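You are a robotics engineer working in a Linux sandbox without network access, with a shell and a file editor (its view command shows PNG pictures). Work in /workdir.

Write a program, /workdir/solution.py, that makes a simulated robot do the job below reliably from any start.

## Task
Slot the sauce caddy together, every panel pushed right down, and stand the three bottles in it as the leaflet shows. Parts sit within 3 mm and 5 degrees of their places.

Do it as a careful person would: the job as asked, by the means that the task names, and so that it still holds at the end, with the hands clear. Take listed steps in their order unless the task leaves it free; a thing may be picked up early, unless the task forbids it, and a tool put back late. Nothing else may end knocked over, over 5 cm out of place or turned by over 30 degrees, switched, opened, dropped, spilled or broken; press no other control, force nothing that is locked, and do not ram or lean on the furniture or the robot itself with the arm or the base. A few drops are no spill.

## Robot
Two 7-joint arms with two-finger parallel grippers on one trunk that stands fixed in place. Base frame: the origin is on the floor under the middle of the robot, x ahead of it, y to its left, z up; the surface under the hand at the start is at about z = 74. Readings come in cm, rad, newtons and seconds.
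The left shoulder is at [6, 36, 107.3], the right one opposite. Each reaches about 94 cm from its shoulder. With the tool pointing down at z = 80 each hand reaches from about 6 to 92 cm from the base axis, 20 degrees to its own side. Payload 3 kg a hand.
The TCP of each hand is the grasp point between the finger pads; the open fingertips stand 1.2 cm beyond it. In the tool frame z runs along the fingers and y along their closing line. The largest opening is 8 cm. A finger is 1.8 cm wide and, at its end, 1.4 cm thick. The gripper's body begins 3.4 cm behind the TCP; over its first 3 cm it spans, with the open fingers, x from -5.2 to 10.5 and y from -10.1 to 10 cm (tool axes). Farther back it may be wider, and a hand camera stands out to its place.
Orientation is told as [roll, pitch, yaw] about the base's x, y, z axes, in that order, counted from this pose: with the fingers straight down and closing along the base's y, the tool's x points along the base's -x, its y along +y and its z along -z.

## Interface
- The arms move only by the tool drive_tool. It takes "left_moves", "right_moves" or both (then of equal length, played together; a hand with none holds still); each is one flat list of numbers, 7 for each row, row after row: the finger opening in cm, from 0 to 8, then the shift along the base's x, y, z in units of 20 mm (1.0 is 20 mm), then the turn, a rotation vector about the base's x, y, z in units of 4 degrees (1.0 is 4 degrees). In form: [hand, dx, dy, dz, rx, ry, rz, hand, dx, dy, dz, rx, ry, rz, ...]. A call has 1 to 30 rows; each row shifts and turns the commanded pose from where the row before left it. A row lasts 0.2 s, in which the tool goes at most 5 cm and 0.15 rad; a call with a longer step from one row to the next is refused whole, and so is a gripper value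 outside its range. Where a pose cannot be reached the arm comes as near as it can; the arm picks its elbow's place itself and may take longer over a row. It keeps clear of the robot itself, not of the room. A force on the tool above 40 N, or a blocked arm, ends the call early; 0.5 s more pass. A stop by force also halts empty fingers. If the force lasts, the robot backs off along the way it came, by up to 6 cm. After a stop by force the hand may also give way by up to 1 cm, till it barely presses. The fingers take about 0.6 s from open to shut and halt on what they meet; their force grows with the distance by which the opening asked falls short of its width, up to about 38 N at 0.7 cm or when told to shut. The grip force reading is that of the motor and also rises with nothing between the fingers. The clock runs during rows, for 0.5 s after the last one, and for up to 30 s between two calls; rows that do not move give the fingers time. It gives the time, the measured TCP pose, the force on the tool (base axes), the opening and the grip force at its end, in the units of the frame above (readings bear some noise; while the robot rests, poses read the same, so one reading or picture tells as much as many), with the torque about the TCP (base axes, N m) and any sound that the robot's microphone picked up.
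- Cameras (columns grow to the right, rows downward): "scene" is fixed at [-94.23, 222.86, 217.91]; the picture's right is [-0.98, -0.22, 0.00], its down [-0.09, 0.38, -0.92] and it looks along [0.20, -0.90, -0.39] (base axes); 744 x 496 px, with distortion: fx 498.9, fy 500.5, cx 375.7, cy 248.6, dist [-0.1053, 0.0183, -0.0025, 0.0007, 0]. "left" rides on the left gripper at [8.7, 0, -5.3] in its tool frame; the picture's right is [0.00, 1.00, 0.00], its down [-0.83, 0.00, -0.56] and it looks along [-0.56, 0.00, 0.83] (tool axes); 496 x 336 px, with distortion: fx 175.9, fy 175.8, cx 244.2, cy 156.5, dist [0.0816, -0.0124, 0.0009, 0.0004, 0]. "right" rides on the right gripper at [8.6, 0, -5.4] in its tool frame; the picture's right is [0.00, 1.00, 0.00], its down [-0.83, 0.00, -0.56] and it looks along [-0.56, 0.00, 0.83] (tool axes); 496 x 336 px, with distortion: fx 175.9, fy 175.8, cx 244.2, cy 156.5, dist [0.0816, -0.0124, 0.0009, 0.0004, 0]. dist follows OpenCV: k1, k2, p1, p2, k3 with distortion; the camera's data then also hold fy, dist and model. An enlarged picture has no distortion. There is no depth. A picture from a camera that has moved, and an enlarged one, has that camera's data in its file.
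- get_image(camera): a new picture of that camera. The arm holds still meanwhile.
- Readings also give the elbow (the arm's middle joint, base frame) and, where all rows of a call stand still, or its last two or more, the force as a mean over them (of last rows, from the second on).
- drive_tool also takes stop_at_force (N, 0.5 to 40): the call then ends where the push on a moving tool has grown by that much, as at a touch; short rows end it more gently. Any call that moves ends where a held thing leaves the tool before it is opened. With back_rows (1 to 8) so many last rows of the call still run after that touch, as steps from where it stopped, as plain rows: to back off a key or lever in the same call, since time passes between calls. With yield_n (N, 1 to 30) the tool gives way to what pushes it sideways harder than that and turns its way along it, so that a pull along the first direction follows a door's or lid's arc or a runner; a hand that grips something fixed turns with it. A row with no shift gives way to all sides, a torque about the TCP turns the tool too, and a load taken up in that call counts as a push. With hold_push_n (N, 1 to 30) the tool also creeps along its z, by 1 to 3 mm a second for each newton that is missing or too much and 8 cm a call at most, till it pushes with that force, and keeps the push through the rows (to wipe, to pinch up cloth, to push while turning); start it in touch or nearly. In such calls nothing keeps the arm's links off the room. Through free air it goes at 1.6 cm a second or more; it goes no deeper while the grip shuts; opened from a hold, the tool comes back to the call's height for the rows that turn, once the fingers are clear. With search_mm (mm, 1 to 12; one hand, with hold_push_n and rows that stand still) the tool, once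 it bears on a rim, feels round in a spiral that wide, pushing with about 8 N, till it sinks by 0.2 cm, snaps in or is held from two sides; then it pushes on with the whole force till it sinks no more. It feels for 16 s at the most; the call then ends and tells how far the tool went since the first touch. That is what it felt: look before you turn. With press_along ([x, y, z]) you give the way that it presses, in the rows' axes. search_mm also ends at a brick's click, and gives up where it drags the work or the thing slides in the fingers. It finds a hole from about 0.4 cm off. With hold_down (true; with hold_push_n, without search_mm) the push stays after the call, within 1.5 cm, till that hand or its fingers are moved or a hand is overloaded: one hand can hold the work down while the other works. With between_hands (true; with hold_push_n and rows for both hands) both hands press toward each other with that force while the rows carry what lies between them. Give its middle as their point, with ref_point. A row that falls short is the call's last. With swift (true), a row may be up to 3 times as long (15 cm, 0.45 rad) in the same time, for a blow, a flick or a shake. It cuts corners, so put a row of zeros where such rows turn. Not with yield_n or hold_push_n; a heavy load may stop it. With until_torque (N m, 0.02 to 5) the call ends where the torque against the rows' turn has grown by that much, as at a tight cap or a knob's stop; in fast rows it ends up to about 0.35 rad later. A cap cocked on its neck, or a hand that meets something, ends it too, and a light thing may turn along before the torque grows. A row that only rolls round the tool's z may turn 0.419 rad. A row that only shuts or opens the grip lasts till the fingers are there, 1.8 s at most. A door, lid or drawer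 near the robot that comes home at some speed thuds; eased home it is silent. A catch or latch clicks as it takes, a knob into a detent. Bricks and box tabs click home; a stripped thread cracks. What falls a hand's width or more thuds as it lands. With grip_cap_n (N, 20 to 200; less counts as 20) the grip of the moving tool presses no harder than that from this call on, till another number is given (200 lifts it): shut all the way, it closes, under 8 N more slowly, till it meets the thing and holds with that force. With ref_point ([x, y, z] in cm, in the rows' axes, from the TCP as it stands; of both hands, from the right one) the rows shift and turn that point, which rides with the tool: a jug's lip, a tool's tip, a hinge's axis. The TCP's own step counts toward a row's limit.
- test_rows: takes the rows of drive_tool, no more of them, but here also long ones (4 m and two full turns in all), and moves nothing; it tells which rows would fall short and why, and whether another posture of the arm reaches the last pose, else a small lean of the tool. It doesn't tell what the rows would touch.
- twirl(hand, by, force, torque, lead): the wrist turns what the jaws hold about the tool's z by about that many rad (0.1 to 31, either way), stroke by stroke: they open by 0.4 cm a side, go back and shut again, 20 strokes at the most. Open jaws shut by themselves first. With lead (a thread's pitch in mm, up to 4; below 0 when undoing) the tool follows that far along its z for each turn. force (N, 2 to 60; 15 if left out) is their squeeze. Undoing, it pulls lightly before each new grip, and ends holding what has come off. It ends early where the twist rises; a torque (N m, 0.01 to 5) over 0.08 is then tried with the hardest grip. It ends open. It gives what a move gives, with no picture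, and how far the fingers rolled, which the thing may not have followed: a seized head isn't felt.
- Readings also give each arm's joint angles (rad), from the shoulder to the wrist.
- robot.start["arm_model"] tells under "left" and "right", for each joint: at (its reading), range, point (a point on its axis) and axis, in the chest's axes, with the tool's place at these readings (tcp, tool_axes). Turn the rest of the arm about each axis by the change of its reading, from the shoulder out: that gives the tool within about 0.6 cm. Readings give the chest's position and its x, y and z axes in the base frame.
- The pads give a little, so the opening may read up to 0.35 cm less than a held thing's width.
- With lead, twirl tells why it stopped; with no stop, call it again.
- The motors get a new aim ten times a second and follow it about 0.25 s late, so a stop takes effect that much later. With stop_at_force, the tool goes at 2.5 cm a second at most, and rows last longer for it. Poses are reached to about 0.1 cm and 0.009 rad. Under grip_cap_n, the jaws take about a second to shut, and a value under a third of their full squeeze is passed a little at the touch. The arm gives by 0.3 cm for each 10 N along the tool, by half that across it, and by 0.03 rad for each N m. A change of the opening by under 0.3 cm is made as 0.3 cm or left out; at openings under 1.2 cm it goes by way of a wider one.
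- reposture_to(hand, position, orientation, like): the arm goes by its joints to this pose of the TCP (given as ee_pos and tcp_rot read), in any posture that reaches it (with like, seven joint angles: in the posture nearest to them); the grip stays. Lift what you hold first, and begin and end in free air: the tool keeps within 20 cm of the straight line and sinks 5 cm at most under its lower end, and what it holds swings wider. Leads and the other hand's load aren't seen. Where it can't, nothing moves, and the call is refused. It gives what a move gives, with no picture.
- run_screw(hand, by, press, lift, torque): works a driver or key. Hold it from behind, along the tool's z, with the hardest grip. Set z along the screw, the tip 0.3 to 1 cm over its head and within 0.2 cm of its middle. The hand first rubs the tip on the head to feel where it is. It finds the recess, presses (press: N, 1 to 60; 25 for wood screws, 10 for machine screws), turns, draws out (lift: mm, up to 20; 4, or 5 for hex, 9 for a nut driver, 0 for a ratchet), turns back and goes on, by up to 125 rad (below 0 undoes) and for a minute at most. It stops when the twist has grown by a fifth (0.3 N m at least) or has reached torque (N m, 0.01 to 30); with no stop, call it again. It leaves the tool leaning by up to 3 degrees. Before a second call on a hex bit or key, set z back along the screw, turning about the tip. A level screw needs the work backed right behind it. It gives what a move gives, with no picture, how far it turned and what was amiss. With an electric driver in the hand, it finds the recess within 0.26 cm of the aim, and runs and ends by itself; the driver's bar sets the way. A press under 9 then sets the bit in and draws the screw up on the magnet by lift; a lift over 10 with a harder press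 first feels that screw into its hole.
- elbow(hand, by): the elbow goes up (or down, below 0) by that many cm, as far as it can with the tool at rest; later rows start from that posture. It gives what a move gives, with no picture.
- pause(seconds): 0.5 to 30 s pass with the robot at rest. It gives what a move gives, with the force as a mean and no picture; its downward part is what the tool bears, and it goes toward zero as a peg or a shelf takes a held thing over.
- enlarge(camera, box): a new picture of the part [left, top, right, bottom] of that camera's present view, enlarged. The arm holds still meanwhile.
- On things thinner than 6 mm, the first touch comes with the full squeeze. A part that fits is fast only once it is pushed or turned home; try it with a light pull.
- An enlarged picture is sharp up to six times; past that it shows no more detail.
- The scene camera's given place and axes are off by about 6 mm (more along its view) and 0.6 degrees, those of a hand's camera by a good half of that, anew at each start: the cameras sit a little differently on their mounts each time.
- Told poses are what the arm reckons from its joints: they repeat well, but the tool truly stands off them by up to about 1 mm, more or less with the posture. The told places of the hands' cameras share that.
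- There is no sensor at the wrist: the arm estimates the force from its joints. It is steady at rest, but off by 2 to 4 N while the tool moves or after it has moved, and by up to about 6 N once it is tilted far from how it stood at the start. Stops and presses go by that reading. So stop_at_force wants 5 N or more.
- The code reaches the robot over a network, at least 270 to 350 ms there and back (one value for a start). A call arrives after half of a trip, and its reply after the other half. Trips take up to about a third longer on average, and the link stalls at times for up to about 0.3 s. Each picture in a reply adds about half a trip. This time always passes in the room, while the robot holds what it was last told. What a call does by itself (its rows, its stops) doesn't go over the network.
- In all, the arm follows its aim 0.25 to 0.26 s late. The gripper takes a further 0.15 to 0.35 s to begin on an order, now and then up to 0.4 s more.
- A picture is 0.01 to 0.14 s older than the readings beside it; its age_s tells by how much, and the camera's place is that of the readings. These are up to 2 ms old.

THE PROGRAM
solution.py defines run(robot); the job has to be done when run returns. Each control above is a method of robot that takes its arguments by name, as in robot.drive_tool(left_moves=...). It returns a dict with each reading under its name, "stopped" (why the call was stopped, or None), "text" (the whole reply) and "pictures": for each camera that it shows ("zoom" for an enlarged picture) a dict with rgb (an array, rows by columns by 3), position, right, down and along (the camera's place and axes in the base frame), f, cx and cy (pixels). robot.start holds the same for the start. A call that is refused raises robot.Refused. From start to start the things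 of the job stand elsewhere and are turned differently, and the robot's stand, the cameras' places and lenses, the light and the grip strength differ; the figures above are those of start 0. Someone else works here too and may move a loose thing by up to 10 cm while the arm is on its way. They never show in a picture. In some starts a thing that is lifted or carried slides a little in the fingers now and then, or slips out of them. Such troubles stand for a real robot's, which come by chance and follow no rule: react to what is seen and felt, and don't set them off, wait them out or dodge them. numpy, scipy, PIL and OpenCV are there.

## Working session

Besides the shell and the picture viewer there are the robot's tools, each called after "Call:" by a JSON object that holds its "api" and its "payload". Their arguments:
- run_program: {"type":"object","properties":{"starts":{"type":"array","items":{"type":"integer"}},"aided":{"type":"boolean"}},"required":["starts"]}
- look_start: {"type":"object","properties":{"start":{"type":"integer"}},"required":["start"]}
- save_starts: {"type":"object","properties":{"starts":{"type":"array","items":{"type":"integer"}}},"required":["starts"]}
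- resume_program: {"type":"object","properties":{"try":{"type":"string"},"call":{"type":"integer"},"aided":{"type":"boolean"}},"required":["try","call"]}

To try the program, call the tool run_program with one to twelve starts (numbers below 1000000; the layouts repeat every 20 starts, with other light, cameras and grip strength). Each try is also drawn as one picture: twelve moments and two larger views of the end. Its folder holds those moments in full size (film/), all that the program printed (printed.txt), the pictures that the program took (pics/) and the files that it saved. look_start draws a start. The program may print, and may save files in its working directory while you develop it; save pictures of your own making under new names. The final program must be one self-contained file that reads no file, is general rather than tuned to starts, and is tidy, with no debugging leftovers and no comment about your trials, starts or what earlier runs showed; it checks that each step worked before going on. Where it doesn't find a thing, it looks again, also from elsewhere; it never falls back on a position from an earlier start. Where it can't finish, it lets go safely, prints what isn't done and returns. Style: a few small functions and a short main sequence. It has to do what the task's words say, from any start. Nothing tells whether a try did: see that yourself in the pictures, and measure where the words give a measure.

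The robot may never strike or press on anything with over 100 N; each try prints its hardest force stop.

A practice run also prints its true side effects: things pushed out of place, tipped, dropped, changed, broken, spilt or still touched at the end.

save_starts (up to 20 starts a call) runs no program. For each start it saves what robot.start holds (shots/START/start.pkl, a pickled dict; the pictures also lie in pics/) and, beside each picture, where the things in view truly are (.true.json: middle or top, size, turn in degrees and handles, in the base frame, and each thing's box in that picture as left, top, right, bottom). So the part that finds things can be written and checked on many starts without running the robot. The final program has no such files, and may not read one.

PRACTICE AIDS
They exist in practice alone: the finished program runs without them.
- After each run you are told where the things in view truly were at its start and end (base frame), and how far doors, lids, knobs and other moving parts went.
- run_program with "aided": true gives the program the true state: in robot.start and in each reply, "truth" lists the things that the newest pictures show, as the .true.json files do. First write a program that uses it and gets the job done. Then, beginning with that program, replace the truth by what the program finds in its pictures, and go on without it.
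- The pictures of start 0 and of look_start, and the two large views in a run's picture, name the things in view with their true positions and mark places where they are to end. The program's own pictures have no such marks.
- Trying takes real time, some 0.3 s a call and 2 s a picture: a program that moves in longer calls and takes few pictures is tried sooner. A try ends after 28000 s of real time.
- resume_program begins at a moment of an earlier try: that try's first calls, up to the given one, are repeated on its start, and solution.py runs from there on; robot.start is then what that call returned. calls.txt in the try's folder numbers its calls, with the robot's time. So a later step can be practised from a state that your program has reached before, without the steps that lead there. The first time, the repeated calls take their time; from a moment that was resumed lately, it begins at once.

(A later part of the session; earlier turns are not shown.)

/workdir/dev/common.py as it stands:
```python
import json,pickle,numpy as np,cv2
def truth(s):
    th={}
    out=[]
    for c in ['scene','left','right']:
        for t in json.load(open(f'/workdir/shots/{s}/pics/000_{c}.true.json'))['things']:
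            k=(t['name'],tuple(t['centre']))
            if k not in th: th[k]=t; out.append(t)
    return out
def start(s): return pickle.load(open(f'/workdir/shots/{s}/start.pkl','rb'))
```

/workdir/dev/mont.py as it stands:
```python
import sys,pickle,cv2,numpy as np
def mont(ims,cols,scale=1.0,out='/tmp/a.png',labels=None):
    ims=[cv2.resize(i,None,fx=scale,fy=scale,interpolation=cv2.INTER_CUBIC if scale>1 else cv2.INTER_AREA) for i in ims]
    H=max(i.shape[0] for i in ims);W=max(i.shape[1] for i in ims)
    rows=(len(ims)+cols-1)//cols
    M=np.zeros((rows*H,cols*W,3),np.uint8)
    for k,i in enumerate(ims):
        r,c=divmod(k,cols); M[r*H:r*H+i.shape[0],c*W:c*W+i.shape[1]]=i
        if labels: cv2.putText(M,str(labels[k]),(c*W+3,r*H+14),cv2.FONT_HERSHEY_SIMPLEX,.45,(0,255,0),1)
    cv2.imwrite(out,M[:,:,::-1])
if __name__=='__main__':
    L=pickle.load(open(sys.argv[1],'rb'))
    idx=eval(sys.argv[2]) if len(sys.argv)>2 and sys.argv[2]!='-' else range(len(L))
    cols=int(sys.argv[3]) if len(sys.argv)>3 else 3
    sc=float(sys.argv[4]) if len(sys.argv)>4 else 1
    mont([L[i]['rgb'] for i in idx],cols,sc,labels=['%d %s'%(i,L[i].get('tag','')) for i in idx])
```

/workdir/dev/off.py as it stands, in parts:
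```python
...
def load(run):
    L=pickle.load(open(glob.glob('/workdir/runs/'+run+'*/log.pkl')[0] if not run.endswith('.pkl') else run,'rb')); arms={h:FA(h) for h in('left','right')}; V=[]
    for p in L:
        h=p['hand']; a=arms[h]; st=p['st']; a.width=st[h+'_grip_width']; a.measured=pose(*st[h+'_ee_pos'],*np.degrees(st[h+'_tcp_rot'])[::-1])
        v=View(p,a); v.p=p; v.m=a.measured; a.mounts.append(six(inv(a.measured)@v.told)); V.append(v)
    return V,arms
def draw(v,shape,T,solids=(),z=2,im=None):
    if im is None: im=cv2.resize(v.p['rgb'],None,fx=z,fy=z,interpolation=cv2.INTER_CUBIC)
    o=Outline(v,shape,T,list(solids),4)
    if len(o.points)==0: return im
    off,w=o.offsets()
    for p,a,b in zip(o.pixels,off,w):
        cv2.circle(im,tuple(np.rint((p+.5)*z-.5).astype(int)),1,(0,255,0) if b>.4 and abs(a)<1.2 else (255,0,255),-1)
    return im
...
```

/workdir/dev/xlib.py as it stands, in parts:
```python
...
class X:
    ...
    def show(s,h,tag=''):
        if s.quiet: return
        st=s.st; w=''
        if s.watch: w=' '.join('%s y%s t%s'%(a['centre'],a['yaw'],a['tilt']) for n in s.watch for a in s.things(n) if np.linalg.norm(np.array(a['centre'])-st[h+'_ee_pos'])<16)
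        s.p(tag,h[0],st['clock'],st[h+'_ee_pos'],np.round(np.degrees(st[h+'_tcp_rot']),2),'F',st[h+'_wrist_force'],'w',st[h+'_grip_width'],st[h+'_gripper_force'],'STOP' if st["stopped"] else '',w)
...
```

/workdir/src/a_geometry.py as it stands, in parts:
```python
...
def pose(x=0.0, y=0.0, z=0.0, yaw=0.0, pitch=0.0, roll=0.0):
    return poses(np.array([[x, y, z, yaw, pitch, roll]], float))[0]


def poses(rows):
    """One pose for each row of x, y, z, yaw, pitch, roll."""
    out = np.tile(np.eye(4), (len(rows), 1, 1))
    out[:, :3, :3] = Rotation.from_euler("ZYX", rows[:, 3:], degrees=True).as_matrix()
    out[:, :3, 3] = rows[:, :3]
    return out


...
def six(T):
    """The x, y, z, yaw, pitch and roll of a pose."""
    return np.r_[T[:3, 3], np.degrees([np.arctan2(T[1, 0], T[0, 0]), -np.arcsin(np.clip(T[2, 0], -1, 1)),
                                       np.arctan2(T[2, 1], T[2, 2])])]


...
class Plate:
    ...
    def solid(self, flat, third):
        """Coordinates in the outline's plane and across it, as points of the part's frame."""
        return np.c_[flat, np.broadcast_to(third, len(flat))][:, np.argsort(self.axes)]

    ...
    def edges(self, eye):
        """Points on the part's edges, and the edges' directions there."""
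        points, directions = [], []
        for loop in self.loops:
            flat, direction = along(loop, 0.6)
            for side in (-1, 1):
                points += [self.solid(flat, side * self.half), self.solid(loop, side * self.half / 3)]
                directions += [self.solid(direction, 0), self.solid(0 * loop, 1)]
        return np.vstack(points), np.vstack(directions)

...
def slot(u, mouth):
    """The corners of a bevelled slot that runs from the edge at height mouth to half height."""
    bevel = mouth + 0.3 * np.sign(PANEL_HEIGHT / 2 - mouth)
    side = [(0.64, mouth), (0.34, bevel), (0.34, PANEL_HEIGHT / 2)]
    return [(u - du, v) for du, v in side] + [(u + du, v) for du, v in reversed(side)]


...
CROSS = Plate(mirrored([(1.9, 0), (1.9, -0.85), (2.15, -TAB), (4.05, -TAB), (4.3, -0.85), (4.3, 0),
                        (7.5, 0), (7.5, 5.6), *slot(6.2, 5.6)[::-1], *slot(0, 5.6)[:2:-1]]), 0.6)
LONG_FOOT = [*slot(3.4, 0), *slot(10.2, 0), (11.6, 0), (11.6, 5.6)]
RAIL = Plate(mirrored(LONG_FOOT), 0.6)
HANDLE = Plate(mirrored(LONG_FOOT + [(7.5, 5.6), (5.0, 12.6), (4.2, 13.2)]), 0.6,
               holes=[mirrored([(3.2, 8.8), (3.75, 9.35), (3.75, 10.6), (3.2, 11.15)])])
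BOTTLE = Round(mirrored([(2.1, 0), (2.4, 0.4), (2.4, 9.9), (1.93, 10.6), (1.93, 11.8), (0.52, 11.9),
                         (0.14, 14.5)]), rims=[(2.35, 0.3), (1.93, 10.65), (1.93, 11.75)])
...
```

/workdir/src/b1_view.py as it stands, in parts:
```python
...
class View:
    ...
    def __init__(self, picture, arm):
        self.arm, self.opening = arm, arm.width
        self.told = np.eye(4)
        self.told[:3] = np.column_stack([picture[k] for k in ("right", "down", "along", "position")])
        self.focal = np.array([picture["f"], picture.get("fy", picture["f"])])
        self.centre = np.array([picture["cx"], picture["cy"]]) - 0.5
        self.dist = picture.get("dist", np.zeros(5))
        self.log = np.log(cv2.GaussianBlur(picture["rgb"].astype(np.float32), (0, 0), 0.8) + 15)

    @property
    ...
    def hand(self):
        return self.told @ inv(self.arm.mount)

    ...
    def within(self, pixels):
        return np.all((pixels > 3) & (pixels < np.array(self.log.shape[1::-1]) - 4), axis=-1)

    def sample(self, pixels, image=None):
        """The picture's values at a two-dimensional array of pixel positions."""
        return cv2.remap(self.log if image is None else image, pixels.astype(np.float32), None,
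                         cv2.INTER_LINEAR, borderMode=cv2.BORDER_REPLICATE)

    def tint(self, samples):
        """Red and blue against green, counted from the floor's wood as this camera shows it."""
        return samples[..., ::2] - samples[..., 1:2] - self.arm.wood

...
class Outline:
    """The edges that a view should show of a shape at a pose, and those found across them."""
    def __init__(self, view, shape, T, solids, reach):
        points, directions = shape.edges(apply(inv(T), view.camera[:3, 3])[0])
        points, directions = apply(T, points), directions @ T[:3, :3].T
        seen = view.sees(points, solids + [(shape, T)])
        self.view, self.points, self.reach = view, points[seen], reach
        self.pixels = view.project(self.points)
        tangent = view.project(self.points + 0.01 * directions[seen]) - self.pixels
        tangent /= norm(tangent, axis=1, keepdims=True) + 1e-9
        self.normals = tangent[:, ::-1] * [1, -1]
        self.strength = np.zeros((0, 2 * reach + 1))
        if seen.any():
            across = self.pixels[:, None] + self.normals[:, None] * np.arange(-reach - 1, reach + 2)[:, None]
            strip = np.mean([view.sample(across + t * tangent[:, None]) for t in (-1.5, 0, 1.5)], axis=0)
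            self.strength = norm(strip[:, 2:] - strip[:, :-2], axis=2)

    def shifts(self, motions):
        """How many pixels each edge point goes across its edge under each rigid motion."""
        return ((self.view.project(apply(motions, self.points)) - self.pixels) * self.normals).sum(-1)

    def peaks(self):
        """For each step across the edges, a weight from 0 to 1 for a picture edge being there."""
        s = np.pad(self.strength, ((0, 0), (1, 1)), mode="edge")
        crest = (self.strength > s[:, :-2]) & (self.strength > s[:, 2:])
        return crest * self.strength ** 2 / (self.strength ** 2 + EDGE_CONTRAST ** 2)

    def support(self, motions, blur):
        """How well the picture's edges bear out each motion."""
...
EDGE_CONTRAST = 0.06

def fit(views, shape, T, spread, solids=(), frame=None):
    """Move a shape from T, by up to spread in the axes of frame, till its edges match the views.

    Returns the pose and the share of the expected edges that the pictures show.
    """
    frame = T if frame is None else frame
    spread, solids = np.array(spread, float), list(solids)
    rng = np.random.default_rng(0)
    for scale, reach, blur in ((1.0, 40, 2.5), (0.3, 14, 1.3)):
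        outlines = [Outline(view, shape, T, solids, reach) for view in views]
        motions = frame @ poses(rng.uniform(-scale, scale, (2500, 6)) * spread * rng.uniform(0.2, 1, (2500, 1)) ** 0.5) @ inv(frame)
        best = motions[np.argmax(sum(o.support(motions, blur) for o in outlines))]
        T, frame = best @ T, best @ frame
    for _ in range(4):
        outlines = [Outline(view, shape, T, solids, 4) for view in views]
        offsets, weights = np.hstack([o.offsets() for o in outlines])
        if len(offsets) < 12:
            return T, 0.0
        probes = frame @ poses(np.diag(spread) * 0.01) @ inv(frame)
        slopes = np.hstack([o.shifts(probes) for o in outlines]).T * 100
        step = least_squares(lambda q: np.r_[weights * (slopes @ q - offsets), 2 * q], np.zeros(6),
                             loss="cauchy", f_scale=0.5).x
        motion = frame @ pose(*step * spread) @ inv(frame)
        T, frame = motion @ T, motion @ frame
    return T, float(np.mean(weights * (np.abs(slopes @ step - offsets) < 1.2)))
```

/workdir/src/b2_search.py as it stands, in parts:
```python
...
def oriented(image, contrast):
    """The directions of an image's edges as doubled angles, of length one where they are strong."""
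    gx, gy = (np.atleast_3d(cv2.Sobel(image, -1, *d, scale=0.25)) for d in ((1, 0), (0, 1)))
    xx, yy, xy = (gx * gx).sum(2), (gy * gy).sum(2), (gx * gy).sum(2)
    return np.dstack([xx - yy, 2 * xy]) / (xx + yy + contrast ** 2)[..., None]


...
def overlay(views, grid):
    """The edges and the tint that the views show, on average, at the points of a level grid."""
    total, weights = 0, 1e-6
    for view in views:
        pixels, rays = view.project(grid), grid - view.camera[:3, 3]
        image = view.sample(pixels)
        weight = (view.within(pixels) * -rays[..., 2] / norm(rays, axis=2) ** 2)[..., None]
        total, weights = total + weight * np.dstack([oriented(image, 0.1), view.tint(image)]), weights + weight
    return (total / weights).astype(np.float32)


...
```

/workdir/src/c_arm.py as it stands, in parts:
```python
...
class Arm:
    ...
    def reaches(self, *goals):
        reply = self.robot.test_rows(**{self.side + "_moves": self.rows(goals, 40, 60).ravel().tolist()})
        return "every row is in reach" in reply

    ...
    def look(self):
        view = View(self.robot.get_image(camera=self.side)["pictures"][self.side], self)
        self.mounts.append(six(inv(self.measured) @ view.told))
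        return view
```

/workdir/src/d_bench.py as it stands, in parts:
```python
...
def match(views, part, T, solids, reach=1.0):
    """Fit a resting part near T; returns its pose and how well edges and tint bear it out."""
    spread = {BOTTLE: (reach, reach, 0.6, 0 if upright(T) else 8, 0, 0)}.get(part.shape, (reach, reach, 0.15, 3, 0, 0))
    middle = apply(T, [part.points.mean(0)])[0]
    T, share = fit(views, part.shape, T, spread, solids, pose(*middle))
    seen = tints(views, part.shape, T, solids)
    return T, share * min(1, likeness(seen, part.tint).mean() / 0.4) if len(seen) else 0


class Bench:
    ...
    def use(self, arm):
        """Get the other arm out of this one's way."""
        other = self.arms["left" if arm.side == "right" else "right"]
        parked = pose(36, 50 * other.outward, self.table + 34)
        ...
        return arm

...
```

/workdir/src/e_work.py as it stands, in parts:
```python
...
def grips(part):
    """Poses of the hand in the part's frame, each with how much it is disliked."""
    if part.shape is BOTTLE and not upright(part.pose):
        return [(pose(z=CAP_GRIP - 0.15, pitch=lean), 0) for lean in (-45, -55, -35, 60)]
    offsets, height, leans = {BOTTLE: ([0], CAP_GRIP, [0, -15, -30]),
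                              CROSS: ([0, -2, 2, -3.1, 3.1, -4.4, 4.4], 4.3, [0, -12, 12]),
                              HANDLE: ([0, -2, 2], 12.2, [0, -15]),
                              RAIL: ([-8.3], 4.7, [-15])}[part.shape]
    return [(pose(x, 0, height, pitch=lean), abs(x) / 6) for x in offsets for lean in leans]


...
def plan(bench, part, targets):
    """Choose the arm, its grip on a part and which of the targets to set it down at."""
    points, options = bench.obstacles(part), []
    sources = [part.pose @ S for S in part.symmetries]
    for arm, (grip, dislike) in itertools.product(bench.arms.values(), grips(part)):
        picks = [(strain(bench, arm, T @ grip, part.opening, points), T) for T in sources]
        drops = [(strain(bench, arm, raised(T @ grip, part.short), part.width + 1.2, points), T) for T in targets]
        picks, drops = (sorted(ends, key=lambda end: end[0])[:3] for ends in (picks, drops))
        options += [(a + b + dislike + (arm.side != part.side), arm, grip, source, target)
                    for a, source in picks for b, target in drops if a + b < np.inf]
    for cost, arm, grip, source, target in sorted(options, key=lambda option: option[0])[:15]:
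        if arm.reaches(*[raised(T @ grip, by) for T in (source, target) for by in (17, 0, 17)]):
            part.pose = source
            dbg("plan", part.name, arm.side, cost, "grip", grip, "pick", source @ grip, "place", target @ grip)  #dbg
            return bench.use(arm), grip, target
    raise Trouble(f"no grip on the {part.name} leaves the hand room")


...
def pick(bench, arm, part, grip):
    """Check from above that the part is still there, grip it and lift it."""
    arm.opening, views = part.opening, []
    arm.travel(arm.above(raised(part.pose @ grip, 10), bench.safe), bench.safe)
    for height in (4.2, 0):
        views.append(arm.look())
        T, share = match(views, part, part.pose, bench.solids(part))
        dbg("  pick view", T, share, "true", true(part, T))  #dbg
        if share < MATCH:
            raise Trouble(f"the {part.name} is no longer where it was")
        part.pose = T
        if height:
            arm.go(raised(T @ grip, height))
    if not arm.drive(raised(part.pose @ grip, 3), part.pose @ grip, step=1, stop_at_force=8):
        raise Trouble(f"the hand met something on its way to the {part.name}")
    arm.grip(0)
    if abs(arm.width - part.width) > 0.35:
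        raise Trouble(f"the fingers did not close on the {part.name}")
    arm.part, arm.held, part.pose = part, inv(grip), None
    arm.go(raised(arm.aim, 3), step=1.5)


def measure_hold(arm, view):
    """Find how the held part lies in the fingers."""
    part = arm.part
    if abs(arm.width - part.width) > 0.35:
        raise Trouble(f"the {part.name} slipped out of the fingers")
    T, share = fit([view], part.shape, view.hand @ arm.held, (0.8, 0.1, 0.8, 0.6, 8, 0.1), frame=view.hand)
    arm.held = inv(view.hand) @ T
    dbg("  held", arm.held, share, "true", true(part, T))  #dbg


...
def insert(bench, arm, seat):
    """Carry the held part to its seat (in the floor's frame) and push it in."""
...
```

View /tmp/a.png

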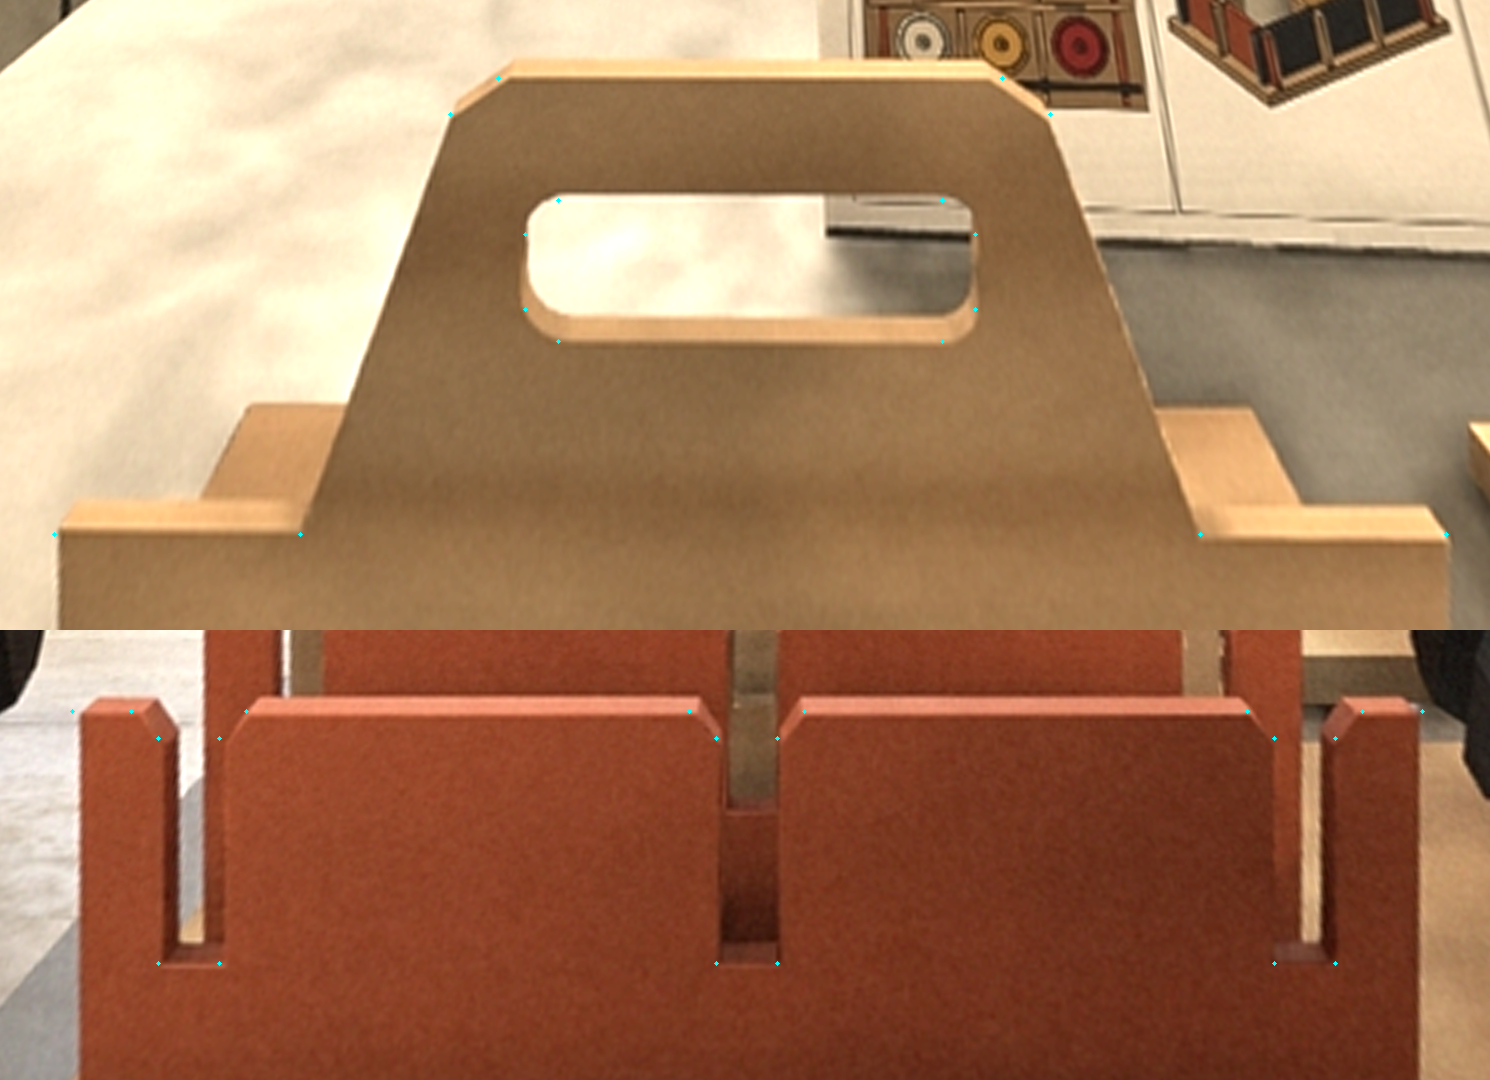

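```bash
cd /workdir; python3 - <<'E'
import sys; sys.path.insert(0,'dev')
from common import *
print({(t['name'],tuple(t['size'])) for t in truth(3)})
p='/workdir/src/a_geometry.py'; s=open(p).read()
s=s.replace("side = [(0.64, mouth),","side = [(0.59, mouth),").replace("(7.5, 0), (7.5, 5.6), *slot(6.2","(7.45, 0), (7.45, 5.6), *slot(6.2").replace("(3.75, 10.6), (3.2, 11.15)","(3.75, 10.7), (3.2, 11.25)")
s=s.replace('''            for side in (-1, 1):
                points += [self.solid(flat, side * self.half), self.solid(loop, side * self.half / 3)]
                directions += [self.solid(direction, 0), self.solid(0 * loop, 1)]
''','''            points += [self.solid(flat, side * self.half) for side in (-1, 1)]
            points += [self.solid(loop, share * self.half) for share in (-0.5, -0.17, 0.17, 0.5)]
            directions += [self.solid(direction, 0)] * 2 + [self.solid(0 * loop, 1)] * 4
''')
open(p,'w').write(s)
p='/workdir/src/b1_view.py'; s=open(p).read()
a=s.index("def fit(")
s=s[:a]+'''def fit(views, shape, T, spread, solids=(), frame=None, swell=0.0):
    """Move a shape from T, by up to spread in the axes of frame, till its edges match the views.

    It may seem thicker or thinner along its y by the share swell. Returns the pose and the share
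    of the expected edges that the pictures show.
    """
    frame = T if frame is None else frame
    spread, solids = np.array(spread, float), list(solids)
    rng = np.random.default_rng(0)
    for scale, reach, blur in ((1.0, 50, 3.0), (0.4, 22, 2.0), (0.15, 10, 1.2)):
        outlines = [Outline(view, shape, T, solids, reach) for view in views]
        tries = rng.uniform(-scale, scale, (2500, 6)) * np.linspace(0, 1, 2500)[:, None] ** 0.3
        motions = frame @ poses(tries * spread) @ inv(frame)
        best = motions[np.argmax(sum(o.support(motions, blur) for o in outlines))]
        T, frame = best @ T, best @ frame
    for _ in range(3):
        outlines = [Outline(view, shape, T, solids, 4) for view in views]
        offsets, weights = np.hstack([o.offsets() for o in outlines])
        if len(offsets) < 12:
            return T, 0.0
        probes = np.r_[frame @ poses(np.diag(spread) / 100) @ inv(frame), [T @ np.diag([1, 1 + swell / 100, 1, 1]) @ inv(T)]]
        slopes = np.hstack([o.shifts(probes) for o in outlines]).T * 100
        step = least_squares(lambda q: np.r_[weights * (slopes @ q - offsets), 2 * q], np.zeros(7),
                             loss="cauchy", f_scale=0.5).x
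        motion = frame @ pose(*step[:6] * spread) @ inv(frame)
        T, frame = motion @ T, motion @ frame
    return T, float(np.mean(weights * (np.abs(slopes @ step - offsets) < 1.2)))


'''
open(p,'w').write(s)
E
cat > dev/t5.py <<'E'
from off import *
V,arms=load('014_start3')
arms['right'].camera_error=pose(-0.21,-0.03,-0.32,0.21,0.42,0.02); arms['left'].camera_error=pose(0.23,0.22,-0.03,-0.12,0.35,0.07)
rng=np.random.default_rng(1)
for idx,sh,G in(((22,23,26,27),CROSS,pose(0,0,4.3)),((30,31,34,35),CROSS,pose(-3.1,0,4.2)),((41,42),HANDLE,pose(0,0,12.2)),((45,46,49,50),RAIL,pose(-8.3,0,4.6,0,-15)),((58,59),BOTTLE,pose(0,0,11.5))):
  for i in idx:
    v=V[i]; out=[]
    T,q=fit([v],sh,v.hand@inv(G),(.25,.2,.25,.7,1.5,.15),frame=v.hand,swell=.15); H=inv(v.hand)@T
    for k in range(6):
        P=pose(rng.uniform(-.6,.6),0,rng.uniform(-.6,.6),0,rng.uniform(-6,6))
        T2,q2=fit([v],sh,v.hand@P@H,(.8,.02,.8,.1,8,.02),frame=v.hand,swell=.15); d=six(inv(T)@T2); out.append('%.2f/%.2f/%.1f'%(d[0],d[2],d[4]))
    print(i,six(G@H),round(q,2),*out)
E
cd dev; python3 t5.py
```

```text
{('ketchup bottle', (4.8, 4.8, 14.5)), ('caddy rail board', (25.0, 26.0, 2.5)), ('mayonnaise bottle', (4.8, 4.8, 14.5)), ('caddy floor', (24.0, 15.6, 1.4)), ('sauce caddy leaflet', (42.0, 19.3, 26.5)), ('side rail', (23.2, 0.6, 5.6)), ('mustard bottle', (4.8, 4.8, 14.5)), ('caddy divider board', (24.0, 32.0, 2.9)), ('handle panel', (23.2, 0.6, 13.2)), ('end panel', (0.6, 15.0, 6.7)), ('divider panel', (0.6, 15.0, 6.7))}
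22 [-0.08 -0.1  -0.    0.17 -0.08  0.05] 0.87 0.00/-0.00/0.0 -0.00/-0.00/0.0 0.00/-0.00/-0.0 0.00/-0.00/0.0 -0.00/0.00/-0.0 -0.00/0.00/-0.0
23 [-0.08 -0.12 -0.03  0.24 -0.04 -0.03] 0.83 -0.00/0.00/0.0 -0.00/0.00/0.0 -0.00/0.00/0.0 -0.00/0.00/0.0 -0.00/0.00/0.0 -0.00/0.00/0.0
26 [-0.06 -0.11  0.07  0.11  0.17 -0.08] 0.86 -0.00/0.00/0.0 -0.00/-0.00/0.1 -0.00/0.00/0.0 -0.00/0.00/0.0 -0.00/0.00/0.0 0.00/-0.00/-0.0
27 [-0.05 -0.12  0.05  0.27  0.22 -0.1 ] 0.75 0.00/-0.00/-0.0 0.00/0.00/-0.0 -0.00/0.00/-0.0 -0.00/0.00/-0.0 0.00/0.00/-0.1 0.00/-0.00/0.0
30 [ 0.07 -0.11 -0.04  0.23 -0.27 -0.06] 0.9 -0.02/-0.00/0.5 -0.03/-0.00/0.5 -0.03/-0.00/0.5 -0.03/-0.00/0.5 -0.00/0.00/0.0 -0.03/-0.00/0.5
31 [ 0.01 -0.12 -0.03  0.21  0.27 -0.06] 0.9 -0.00/0.00/-0.0 0.03/0.00/-0.5 0.02/0.00/-0.5 -0.00/0.00/0.0 0.02/0.00/-0.5 0.02/0.00/-0.5
34 [ 0.07 -0.12 -0.09  0.26 -0.   -0.1 ] 0.88 0.02/0.00/-0.4 0.00/-0.00/0.0 0.02/0.00/-0.4 0.02/0.00/-0.4 0.02/0.00/-0.4 0.00/0.00/-0.0
35 [ 0.09 -0.12 -0.09  0.23 -0.42 -0.11] 0.86 0.00/-0.00/0.0 -0.00/0.00/0.0 -0.02/-0.00/0.5 -0.02/-0.00/0.5 -0.00/0.00/0.0 -0.00/0.00/0.0
41 [-0.39  0.01 -0.16  0.19  1.18  0.06] 0.88 -0.14/0.04/1.2 -0.14/0.04/1.2 -0.13/0.04/1.2 -0.14/0.04/1.2 -0.14/0.04/1.2 -0.14/0.04/1.2
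42 [-0.42  0.02  0.01  0.23  1.62  0.12] 0.85 0.09/-0.19/-0.5 -0.06/-0.14/0.7 0.37/0.96/-4.5 0.23/0.57/-2.7 0.23/0.57/-2.7 0.37/0.96/-4.5
45 [-0.11  0.01  0.15  0.1  -0.21 -0.08] 0.93 -0.00/-0.00/0.0 0.00/0.00/-0.0 0.04/-0.03/-0.1 0.04/-0.02/-0.1 0.04/-0.02/-0.1 -0.00/0.00/-0.0
46 [-0.11  0.    0.15  0.04 -0.13 -0.06] 0.92 -0.00/0.00/0.0 0.00/-0.00/-0.0 0.00/-0.00/-0.0 0.06/0.81/-4.6 0.00/-0.00/0.0 -0.00/0.00/0.0
49 [-0.09  0.    0.06  0.1   0.2   0.02] 0.94 -0.03/0.14/-0.6 -0.03/0.15/-0.6 -0.00/-0.00/0.0 -0.03/0.14/-0.6 -0.03/0.14/-0.6 -0.03/0.14/-0.6
50 [-0.03 -0.01  0.08 -0.04 -0.21  0.02] 0.91 0.00/0.00/-0.0 -0.00/0.00/0.0 0.00/-0.00/0.0 -0.05/0.03/0.1 -0.00/0.00/0.0 -0.01/0.01/0.0
58 [ 0.08 -0.14 -0.14  0.57 -1.12 -0.13] 0.68 0.01/-0.00/-0.1 -0.00/0.01/-0.0 -0.21/0.12/-0.0 -0.23/0.13/-0.0 -0.01/0.01/-0.0 -0.24/0.14/0.0
59 [-0.21 -0.17 -0.04 -0.23 -0.55 -0.18] 0.74 0.00/0.01/-0.1 0.82/-0.27/-1.9 0.81/-0.27/-1.9 -0.01/0.02/-0.1 0.82/-0.27/-2.0 -0.00/0.01/-0.1
```

```bash
cd /workdir; cat > dev/t7.py <<'E'
from off import *
V,arms=load('014_start3')
arms['right'].camera_error=pose(-0.21,-0.03,-0.32,0.21,0.42,0.02); arms['left'].camera_error=pose(0.23,0.22,-0.03,-0.12,0.35,0.07)
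ims=[]
for i,sh,G in((41,HANDLE,pose(0,0,12.2)),(42,HANDLE,pose(0,0,12.2)),(40,HANDLE,None),(46,RAIL,pose(-8.3,0,4.55,0,-15)),(58,BOTTLE,pose(0,.13,11.5)),(59,BOTTLE,pose(0,.13,11.5))):
    v=V[i]; T=v.hand@inv(G) if G is not None else pose(65.62,-31.08,74.9,90.3); ims.append(draw(v,sh,T,z=3)[:920,590:890])
mont(ims,6)
E
cd dev; python3 t7.py;  grep -E "pick view" ../runs/014_start3/log.txt | head -3; grep -A12 "plan handle" ../runs/014_start3/log.txt | tr -s ' ' | cut -c1-150
```

```text
45|123   pick view [51.27 19.79 75.96 -0.12 -0.    0.  ] 0.79 true [-0.07  0.11 -0.01] t0
47|125   pick view [51.28 19.79 75.96 -0.12 -0.    0.  ] 0.79 true [-0.08  0.11 -0.01] t0
68|164   pick view [51.27 24.37 75.96 -0.1  -0.    0.  ] 0.79 true [ 0.03  0.13 -0.01] t0
157|341 plan handle panel right 0.59 grip [ 0. 0. 12.2 0. -0. 0. ] pick [ 65.62 -31.06 87.06 90.41 -0. 0. ] place [65.64 -2.05 87.49 89.83 -0. 0. ]
158|347 drive l 19 [ 35.97 50.04 107.82] [ 0.17 -0.11 -0.11] F [0.2, -0.5, -1.6] w 0.0 15.8 
159|352 drive r 17 [ 65.85 -31.05 97.02] [90.47 0.11 0. ] F [-0.2, 0.3, 0.0] w 2.59 0.0 
160|353 drive r 1 [ 65.66 -31.08 97.04] [90.41 0.11 0. ] F [0.1, 0.1, 0.2] w 2.59 0.0 
161|353 pic 39 right
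161|353 pick view [ 65.64 -31.16 75.13 90.28 -0. 0. ] 0.97 true [-0.04 0.06 -0.23] t0
162|355 drive r 2 [ 65.64 -31.15 91.62] [90.41 0.11 0. ] F [0.5, 0.1, 0.5] w 2.59 0.0 
163|355 pic 40 right
163|355 pick view [ 65.63 -31.17 75.11 90.29 -0. 0. ] 0.95 true [-0.03 0.07 -0.21] t0
164|358 drive r 5 {'stop_at_force': 8} [ 65.62 -31.15 87.34] [90.41 0.11 0. ] F [-1.1, 0.6, 0.1] w 2.59 0.1 
165|361 drive r 4 [ 65.6 -31.17 87.33] [90.41 -0.4 0. ] F [-0.6, 0.4, -0.1] w 0.59 20.6 
166|362 drive r 2 [ 65.58 -31.18 90.32] [90.41 -0.4 0. ] F [0.6, 0.1, -0.4] w 0.59 20.9 
167|366 drive r 14 [ 65.54 -1.97 103.64] [89.78 -0.06 -0.11] F [-1.1, 0.3, -1.1] w 0.59 20.6 
```

View /tmp/a.png

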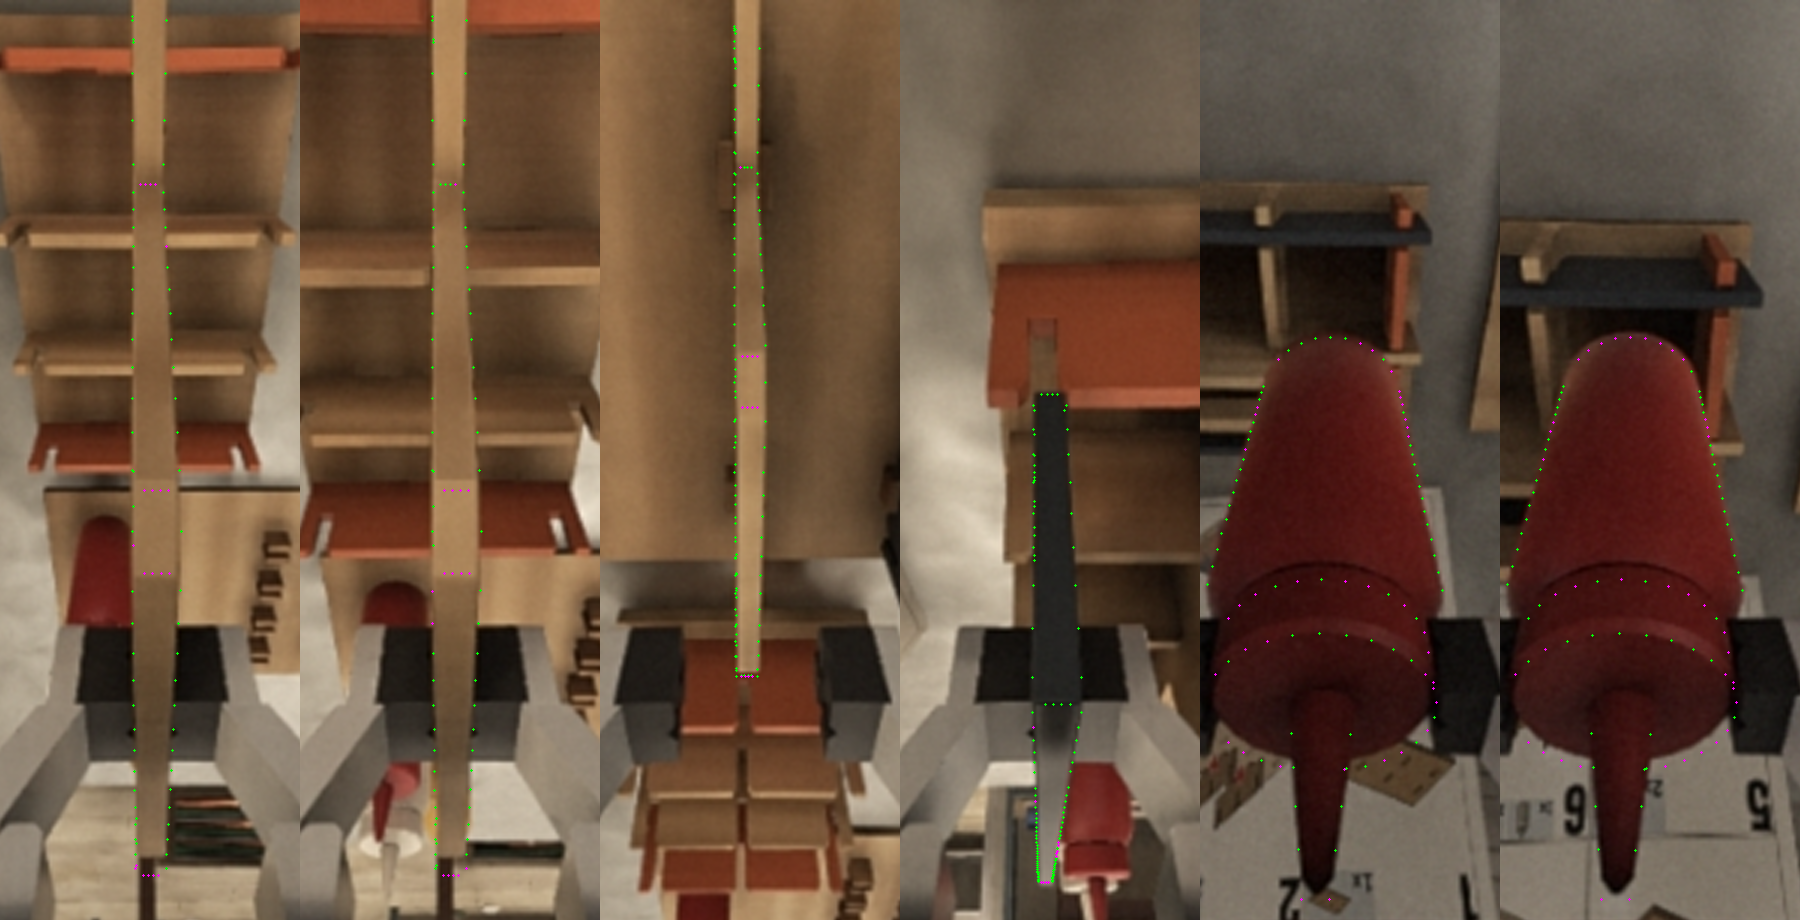

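```bash
cd /workdir; python3 - <<'E'
import sys,pickle,glob; sys.path.insert(0,'dev')
from common import *
known=('caddy','end p','divider','side r','handle','ketchup','mustard','mayo','sauce')
for s in range(20):
    for t in truth(s):
        if not t['name'].startswith(known): print(s,t['name'],t['centre'],t['size'],t['yaw'],t['foot_top_z'])
seen=set()
for f in glob.glob('runs/*/log.pkl'):
    for p in pickle.load(open(f,'rb')):
        T=p.get('truth') or []; T=T['things'] if isinstance(T,dict) else T
        for t in T:
            if not t['name'].startswith(known) and (f,t['name']) not in seen: seen.add((f,t['name'])); print(f,t['name'],t['centre'],t['size'],t['yaw'],t['foot_top_z'])
E
ls runs/014_start3/film | head -20
```

```text
runs/014_start3/log.pkl pastry tray [75.0, -44.0, 42.9] [14.0, 28.0, 0.8] -90.0 [42.5, 43.3]
00_0s.png
01_30s.png
02_68s.png
03_94s.png
04_136s.png
05_173s.png
06_219s.png
07_275s.png
08_352s.png
09_436s.png
10_543s.png
11_644s.pngTraceback (most recent call last):
  File "<stdin>", line 12, in <module>
KeyError: 'size'
```

```bash
cd /workdir; python3 - <<'E'
import sys,pickle,glob; sys.path.insert(0,'dev')
known=('caddy','end p','divider','side r','handle','ketchup','mustard','mayo','sauce')
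seen=set()
for f in sorted(glob.glob('runs/*/log.pkl')):
    for p in pickle.load(open(f,'rb')):
        T=p.get('truth') or []; T=T['things'] if isinstance(T,dict) else T
        for t in T:
            if not t['name'].startswith(known) and (f,t['name']) not in seen: seen.add((f,t['name'])); print(f[5:16],{k:v for k,v in t.items() if k!='box'})
E
python3 - <<'E'
import sys; sys.path.insert(0,'/workdir/dev')
from common import *
from mont import mont
mont([start(s)['pictures']['right']['rgb'] for s in (1,3,6,13,16,17,18,19)],4,.8,labels=(1,3,6,13,16,17,18,19))
E
```

```text
011_start5/ {'name': 'dehumidifier fan', 'centre': [73.0, -74.0, 91.0], 'moves': 'turns', 'axis': [0.0, 0.0, 1.0], 'pivot': [73.0, -74.0, 91.0], 'now': -0.0, 'shut_open': [0.0, 360.0]}
011_start8/ {'name': 'dehumidifier fan', 'centre': [68.0, -74.0, 91.0], 'moves': 'turns', 'axis': [0.0, 0.0, 1.0], 'pivot': [68.0, -74.0, 91.0], 'now': -0.0, 'shut_open': [0.0, 360.0]}
014_start3/ {'name': 'pastry tray', 'centre': [75.0, -44.0, 42.9], 'size': [14.0, 28.0, 0.8], 'yaw': -90.0, 'tilt': 0, 'foot_top_z': [42.5, 43.3]}
```

View /tmp/a.png

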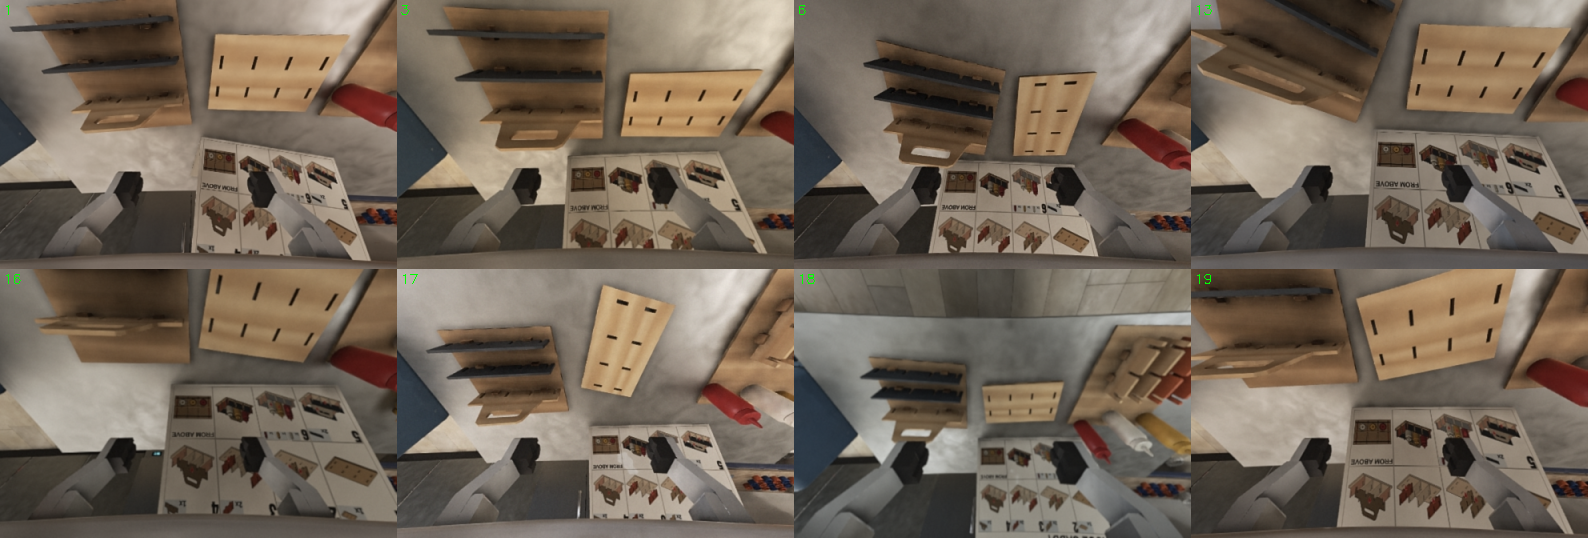

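```bash
cd /workdir; python3 - <<'E'
p='/workdir/src/b1_view.py'; s=open(p).read()
s=s.replace('''        self.log = np.log(cv2.GaussianBlur(picture["rgb"].astype(np.float32), (0, 0), 0.8) + 15)
''','''        self.image = cv2.GaussianBlur(picture["rgb"].astype(np.float32), (0, 0), 0.8) + 15
''')
s=s.replace("np.array(self.log.shape[1::-1])","np.array(self.image.shape[1::-1])")
s=s.replace('''    def sample(self, pixels, image=None):
        """The picture's values at a two-dimensional array of pixel positions."""
        return cv2.remap(self.log if image is None else image, pixels.astype(np.float32), None,
                         cv2.INTER_LINEAR, borderMode=cv2.BORDER_REPLICATE)
''','''    def sample(self, pixels):
        """The picture's colours at a two-dimensional array of pixel positions."""
        return cv2.remap(self.image, pixels.astype(np.float32), None, cv2.INTER_LINEAR, borderMode=cv2.BORDER_REPLICATE)
''')
s=s.replace("return samples[..., ::2] - samples[..., 1:2] - self.arm.wood","return np.log(samples[..., ::2] / samples[..., 1:2]) - self.arm.wood")
s=s.replace('''        self.strength = np.zeros((0, 2 * reach + 1))
''','''        self.strength = self.contrast = np.zeros((0, 2 * reach + 1))
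''')
s=s.replace('''            self.strength = norm(strip[:, 2:] - strip[:, :-2], axis=2)
''','''            self.strength = norm(strip[:, 2:] - strip[:, :-2], axis=2)
            self.contrast = norm(np.log(strip[:, 2:] / strip[:, :-2]), axis=2)
''')
s=s.replace("return crest * self.strength ** 2 / (self.strength ** 2 + EDGE_CONTRAST ** 2)","return crest * self.contrast ** 2 / (self.contrast ** 2 + EDGE_CONTRAST ** 2)")
open(p,'w').write(s)
p='/workdir/src/b2_search.py'; s=open(p).read()
s=s.replace("oriented(image, 0.1)","oriented(np.log(image), 0.1)")
open(p,'w').write(s)
p='/workdir/src/d_bench.py'; s=open(p).read()
s=s.replace("(reach, reach, 0.15, 3, 0, 0))","(reach, reach, 0, 3, 0, 0))")
open(p,'w').write(s)
p='/workdir/src/e_work.py'; s=open(p).read()
s=s.replace("HANDLE: ([0, -2, 2], 12.2, [0, -15])","HANDLE: ([-2.6], 12.2, [0, -15])")
s=s.replace("        if arm.reaches(*[raised","        if bench.use(arm).reaches(*[raised").replace("return bench.use(arm), grip, target","return arm, grip, target")
s=s.replace('''    arm.part, arm.held, part.pose = part, inv(grip), None
''','''    arm.part, arm.held, part.pose = part, inv(grip), None
    measure_hold(arm, arm.look())
''')
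s=s.replace("(0.8, 0.1, 0.8, 0.6, 8, 0.1), frame=view.hand)","(0.8, 0.1, 0.8, 0.5, 8, 0.05), frame=view.hand, swell=0.05)")
open(p,'w').write(s)
E
cd dev; python3 t5.py; python3 t2.py | grep -A1 "^012"; grep -A12 "plan ketchup" ../runs/014_start3/log.txt | grep "drive l 4 "
```

```text
22 [-0.09 -0.11 -0.01  0.17 -0.02  0.05] 0.88 0.00/-0.00/-0.0 -0.00/0.00/0.0 -0.00/0.00/-0.0 0.00/-0.00/-0.0 -0.00/0.00/0.0 0.00/0.00/-0.0
23 [-0.08 -0.12 -0.02  0.2  -0.   -0.07] 0.85 -0.00/0.00/0.0 -0.00/0.00/0.0 0.00/-0.00/0.0 -0.00/0.00/0.0 0.00/-0.00/0.0 0.00/-0.00/-0.0
26 [-0.07 -0.1   0.07  0.17  0.19  0.03] 0.88 0.00/0.00/-0.0 -0.00/-0.00/0.0 0.00/-0.00/-0.0 -0.00/0.00/-0.0 -0.00/0.00/0.0 0.00/-0.00/-0.0
27 [-0.05 -0.12  0.06  0.26  0.06 -0.13] 0.79 0.00/0.00/-0.0 -0.00/0.00/-0.0 0.00/-0.00/-0.0 0.00/0.00/-0.0 -0.00/-0.00/0.0 0.00/0.00/-0.0
30 [ 0.01 -0.11 -0.02  0.26  0.18 -0.1 ] 0.91 0.02/0.00/-0.4 0.02/0.00/-0.4 0.02/0.01/-0.4 0.02/0.01/-0.4 0.02/0.00/-0.4 0.02/0.01/-0.4
31 [-0.01 -0.11 -0.02  0.23  0.23 -0.09] 0.92 0.02/0.00/-0.4 0.00/-0.00/-0.0 0.02/0.00/-0.4 0.00/-0.00/-0.0 0.02/0.00/-0.4 0.02/0.00/-0.4
34 [ 0.05 -0.11 -0.07  0.27 -0.28 -0.1 ] 0.93 0.00/-0.00/-0.0 -0.01/-0.00/0.2 -0.01/-0.00/0.2 0.00/0.00/-0.0 -0.01/-0.00/0.2 -0.01/-0.00/0.2
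35 [ 0.06 -0.11 -0.07  0.26 -0.36 -0.1 ] 0.91 0.00/0.00/-0.0 -0.02/-0.00/0.3 -0.02/-0.00/0.3 -0.02/-0.00/0.3 -0.02/-0.00/0.3 -0.00/0.00/-0.0
41 [-0.42  0.01 -0.16  0.14  1.28  0.05] 0.86 -0.13/0.04/1.1 -0.13/0.04/1.1 -0.13/0.04/1.1 -0.13/0.04/1.1 -0.14/0.04/1.1 -0.13/0.04/1.1
42 [-0.36  0.03 -0.18  0.25  1.13  0.14] 0.88 -0.00/-0.00/0.0 -0.14/0.05/1.2 -0.00/-0.00/0.0 0.05/0.16/-0.6 -0.00/-0.00/0.0 -0.00/0.00/0.0
45 [-0.12  0.01  0.13  0.13 -0.1  -0.1 ] 0.91 -0.01/0.00/0.0 -0.00/0.00/-0.0 -0.00/0.00/0.0 0.04/-0.03/-0.1 0.04/-0.03/-0.1 -0.00/0.00/0.0
46 [-0.13  0.01  0.13  0.1  -0.03 -0.06] 0.89 -0.00/0.00/0.0 0.00/-0.00/-0.0 0.00/-0.00/-0.0 -0.11/0.68/-2.8 0.04/-0.28/1.1 -0.00/0.00/-0.0
49 [-0.12  0.01  0.05  0.1   0.31 -0.02] 0.91 -0.00/-0.00/0.0 -0.00/0.00/0.0 -0.00/0.00/0.0 -0.00/0.00/-0.0 -0.03/0.16/-0.6 -0.00/0.00/0.0
50 [-0.09  0.    0.07  0.03  0.06  0.08] 0.89 0.04/-0.02/-0.1 0.00/-0.00/0.0 0.04/-0.02/-0.1 -0.01/0.01/0.0 -0.01/0.01/0.0 0.03/-0.02/-0.1
58 [-0.04 -0.12 -0.1   0.68 -0.76 -0.03] 0.71 -0.07/0.06/-0.1 0.11/-0.04/-0.3 0.02/0.01/-0.1 0.02/-0.00/-0.1 0.03/-0.01/-0.1 0.03/-0.01/-0.1
59 [-0.18 -0.16 -0.04 -0.17 -0.64 -0.16] 0.73 -0.01/0.03/-0.2 -0.02/0.03/-0.1 -0.02/0.03/-0.2 -0.02/0.03/-0.2 -0.02/0.03/-0.1 -0.01/0.01/-0.1
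012_start0 right [-0.01 -0.38  0.74 -0.23 -0.11 -0.41] [62.94 -0.58 74.58 14.2 ] [63.  -0.6 74.7 14. ] 1.2s [0.87, 0.84, 0.75, 0.94, 0.85]
    per view [[-0.01, -0.01, 0.01, 0.01, 0.01], [-0.02, 0.01, -0.01, -0.01, 0.02], [-0.03, -0.05, 0.03, -0.04, 0.09]]
--
012_start0 left [-0.13  0.15  0.17 -0.01  0.14  0.16] [63.09 -0.43 74.62 14.61] [63.  -0.6 74.7 14. ] 1.2s [0.92, 0.91, 0.76, 0.92, 0.77]
    per view [[0.02, 0.02, -0.0, -0.02, -0.0], [-0.01, -0.0, -0.0, 0.02, -0.01], [-0.02, -0.03, 0.09, -0.01, -0.05]]
--
012_start4 right [-0.22  0.09  0.92 -0.03  0.04  0.13] [ 54.29  -6.47  74.71 -90.28] [ 54.2  -6.5  74.7 -91. ] 1.2s [0.82, 0.87, 0.89, 0.8, 0.83]
    per view [[-0.02, 0.01, -0.01, 0.03, -0.01], [0.03, -0.02, 0.01, 0.01, -0.02], [0.02, -0.1, -0.01, 0.02, 0.04]]
--
012_start4 left [-0.22 -0.17 -0.12  0.12 -0.59  0.31] [ 54.21  -6.64  74.67 -90.61] [ 54.2  -6.5  74.7 -91. ] 1.2s [0.86, 0.87, 0.9, 0.82, 0.8]
    per view [[-0.01, -0.01, 0.0, 0.02, 0.0], [-0.01, 0.0, -0.0, 0.0, 0.01], [-0.11, -0.01, -0.05, 0.04, 0.16]]
--
012_start16 right [ 0.55 -0.06 -0.64 -0.01  0.04  0.37] [ 49.83 -14.09  74.71 -98.8 ] [ 49.8 -14.1  74.7 -99. ] 1.2s [0.82, 0.9, 0.9, 0.81, 0.86]
    per view [[-0.0, -0.02, 0.01, -0.0, 0.01], [-0.01, 0.01, -0.0, -0.01, 0.01], [0.04, -0.05, 0.06, 0.01, -0.09]]
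--
012_start16 left [ 0.13 -0.09 -0.44 -0.04  0.15  0.23] [ 49.9  -14.13  74.68 -98.91] [ 49.8 -14.1  74.7 -99. ] 1.2s [0.86, 0.9, 0.92, 0.82, 0.82]
    per view [[0.02, 0.03, -0.02, -0.01, -0.01], [-0.02, 0.01, -0.0, 0.01, -0.01], [-0.09, -0.01, 0.01, -0.07, 0.05]]
253|524    drive l 4 {'stop_at_force': 8} [68.86 19.1  86.39] [-44.63  -0.06   0.11] F [-0.2, -0.8, 0.9] w 6.25 0.0  
254|526    drive l 4  [68.89 19.11 86.55] [-44.92  -0.29   0.  ] F [-1.2, -0.3, 4.8] w 3.91 20.8  
```

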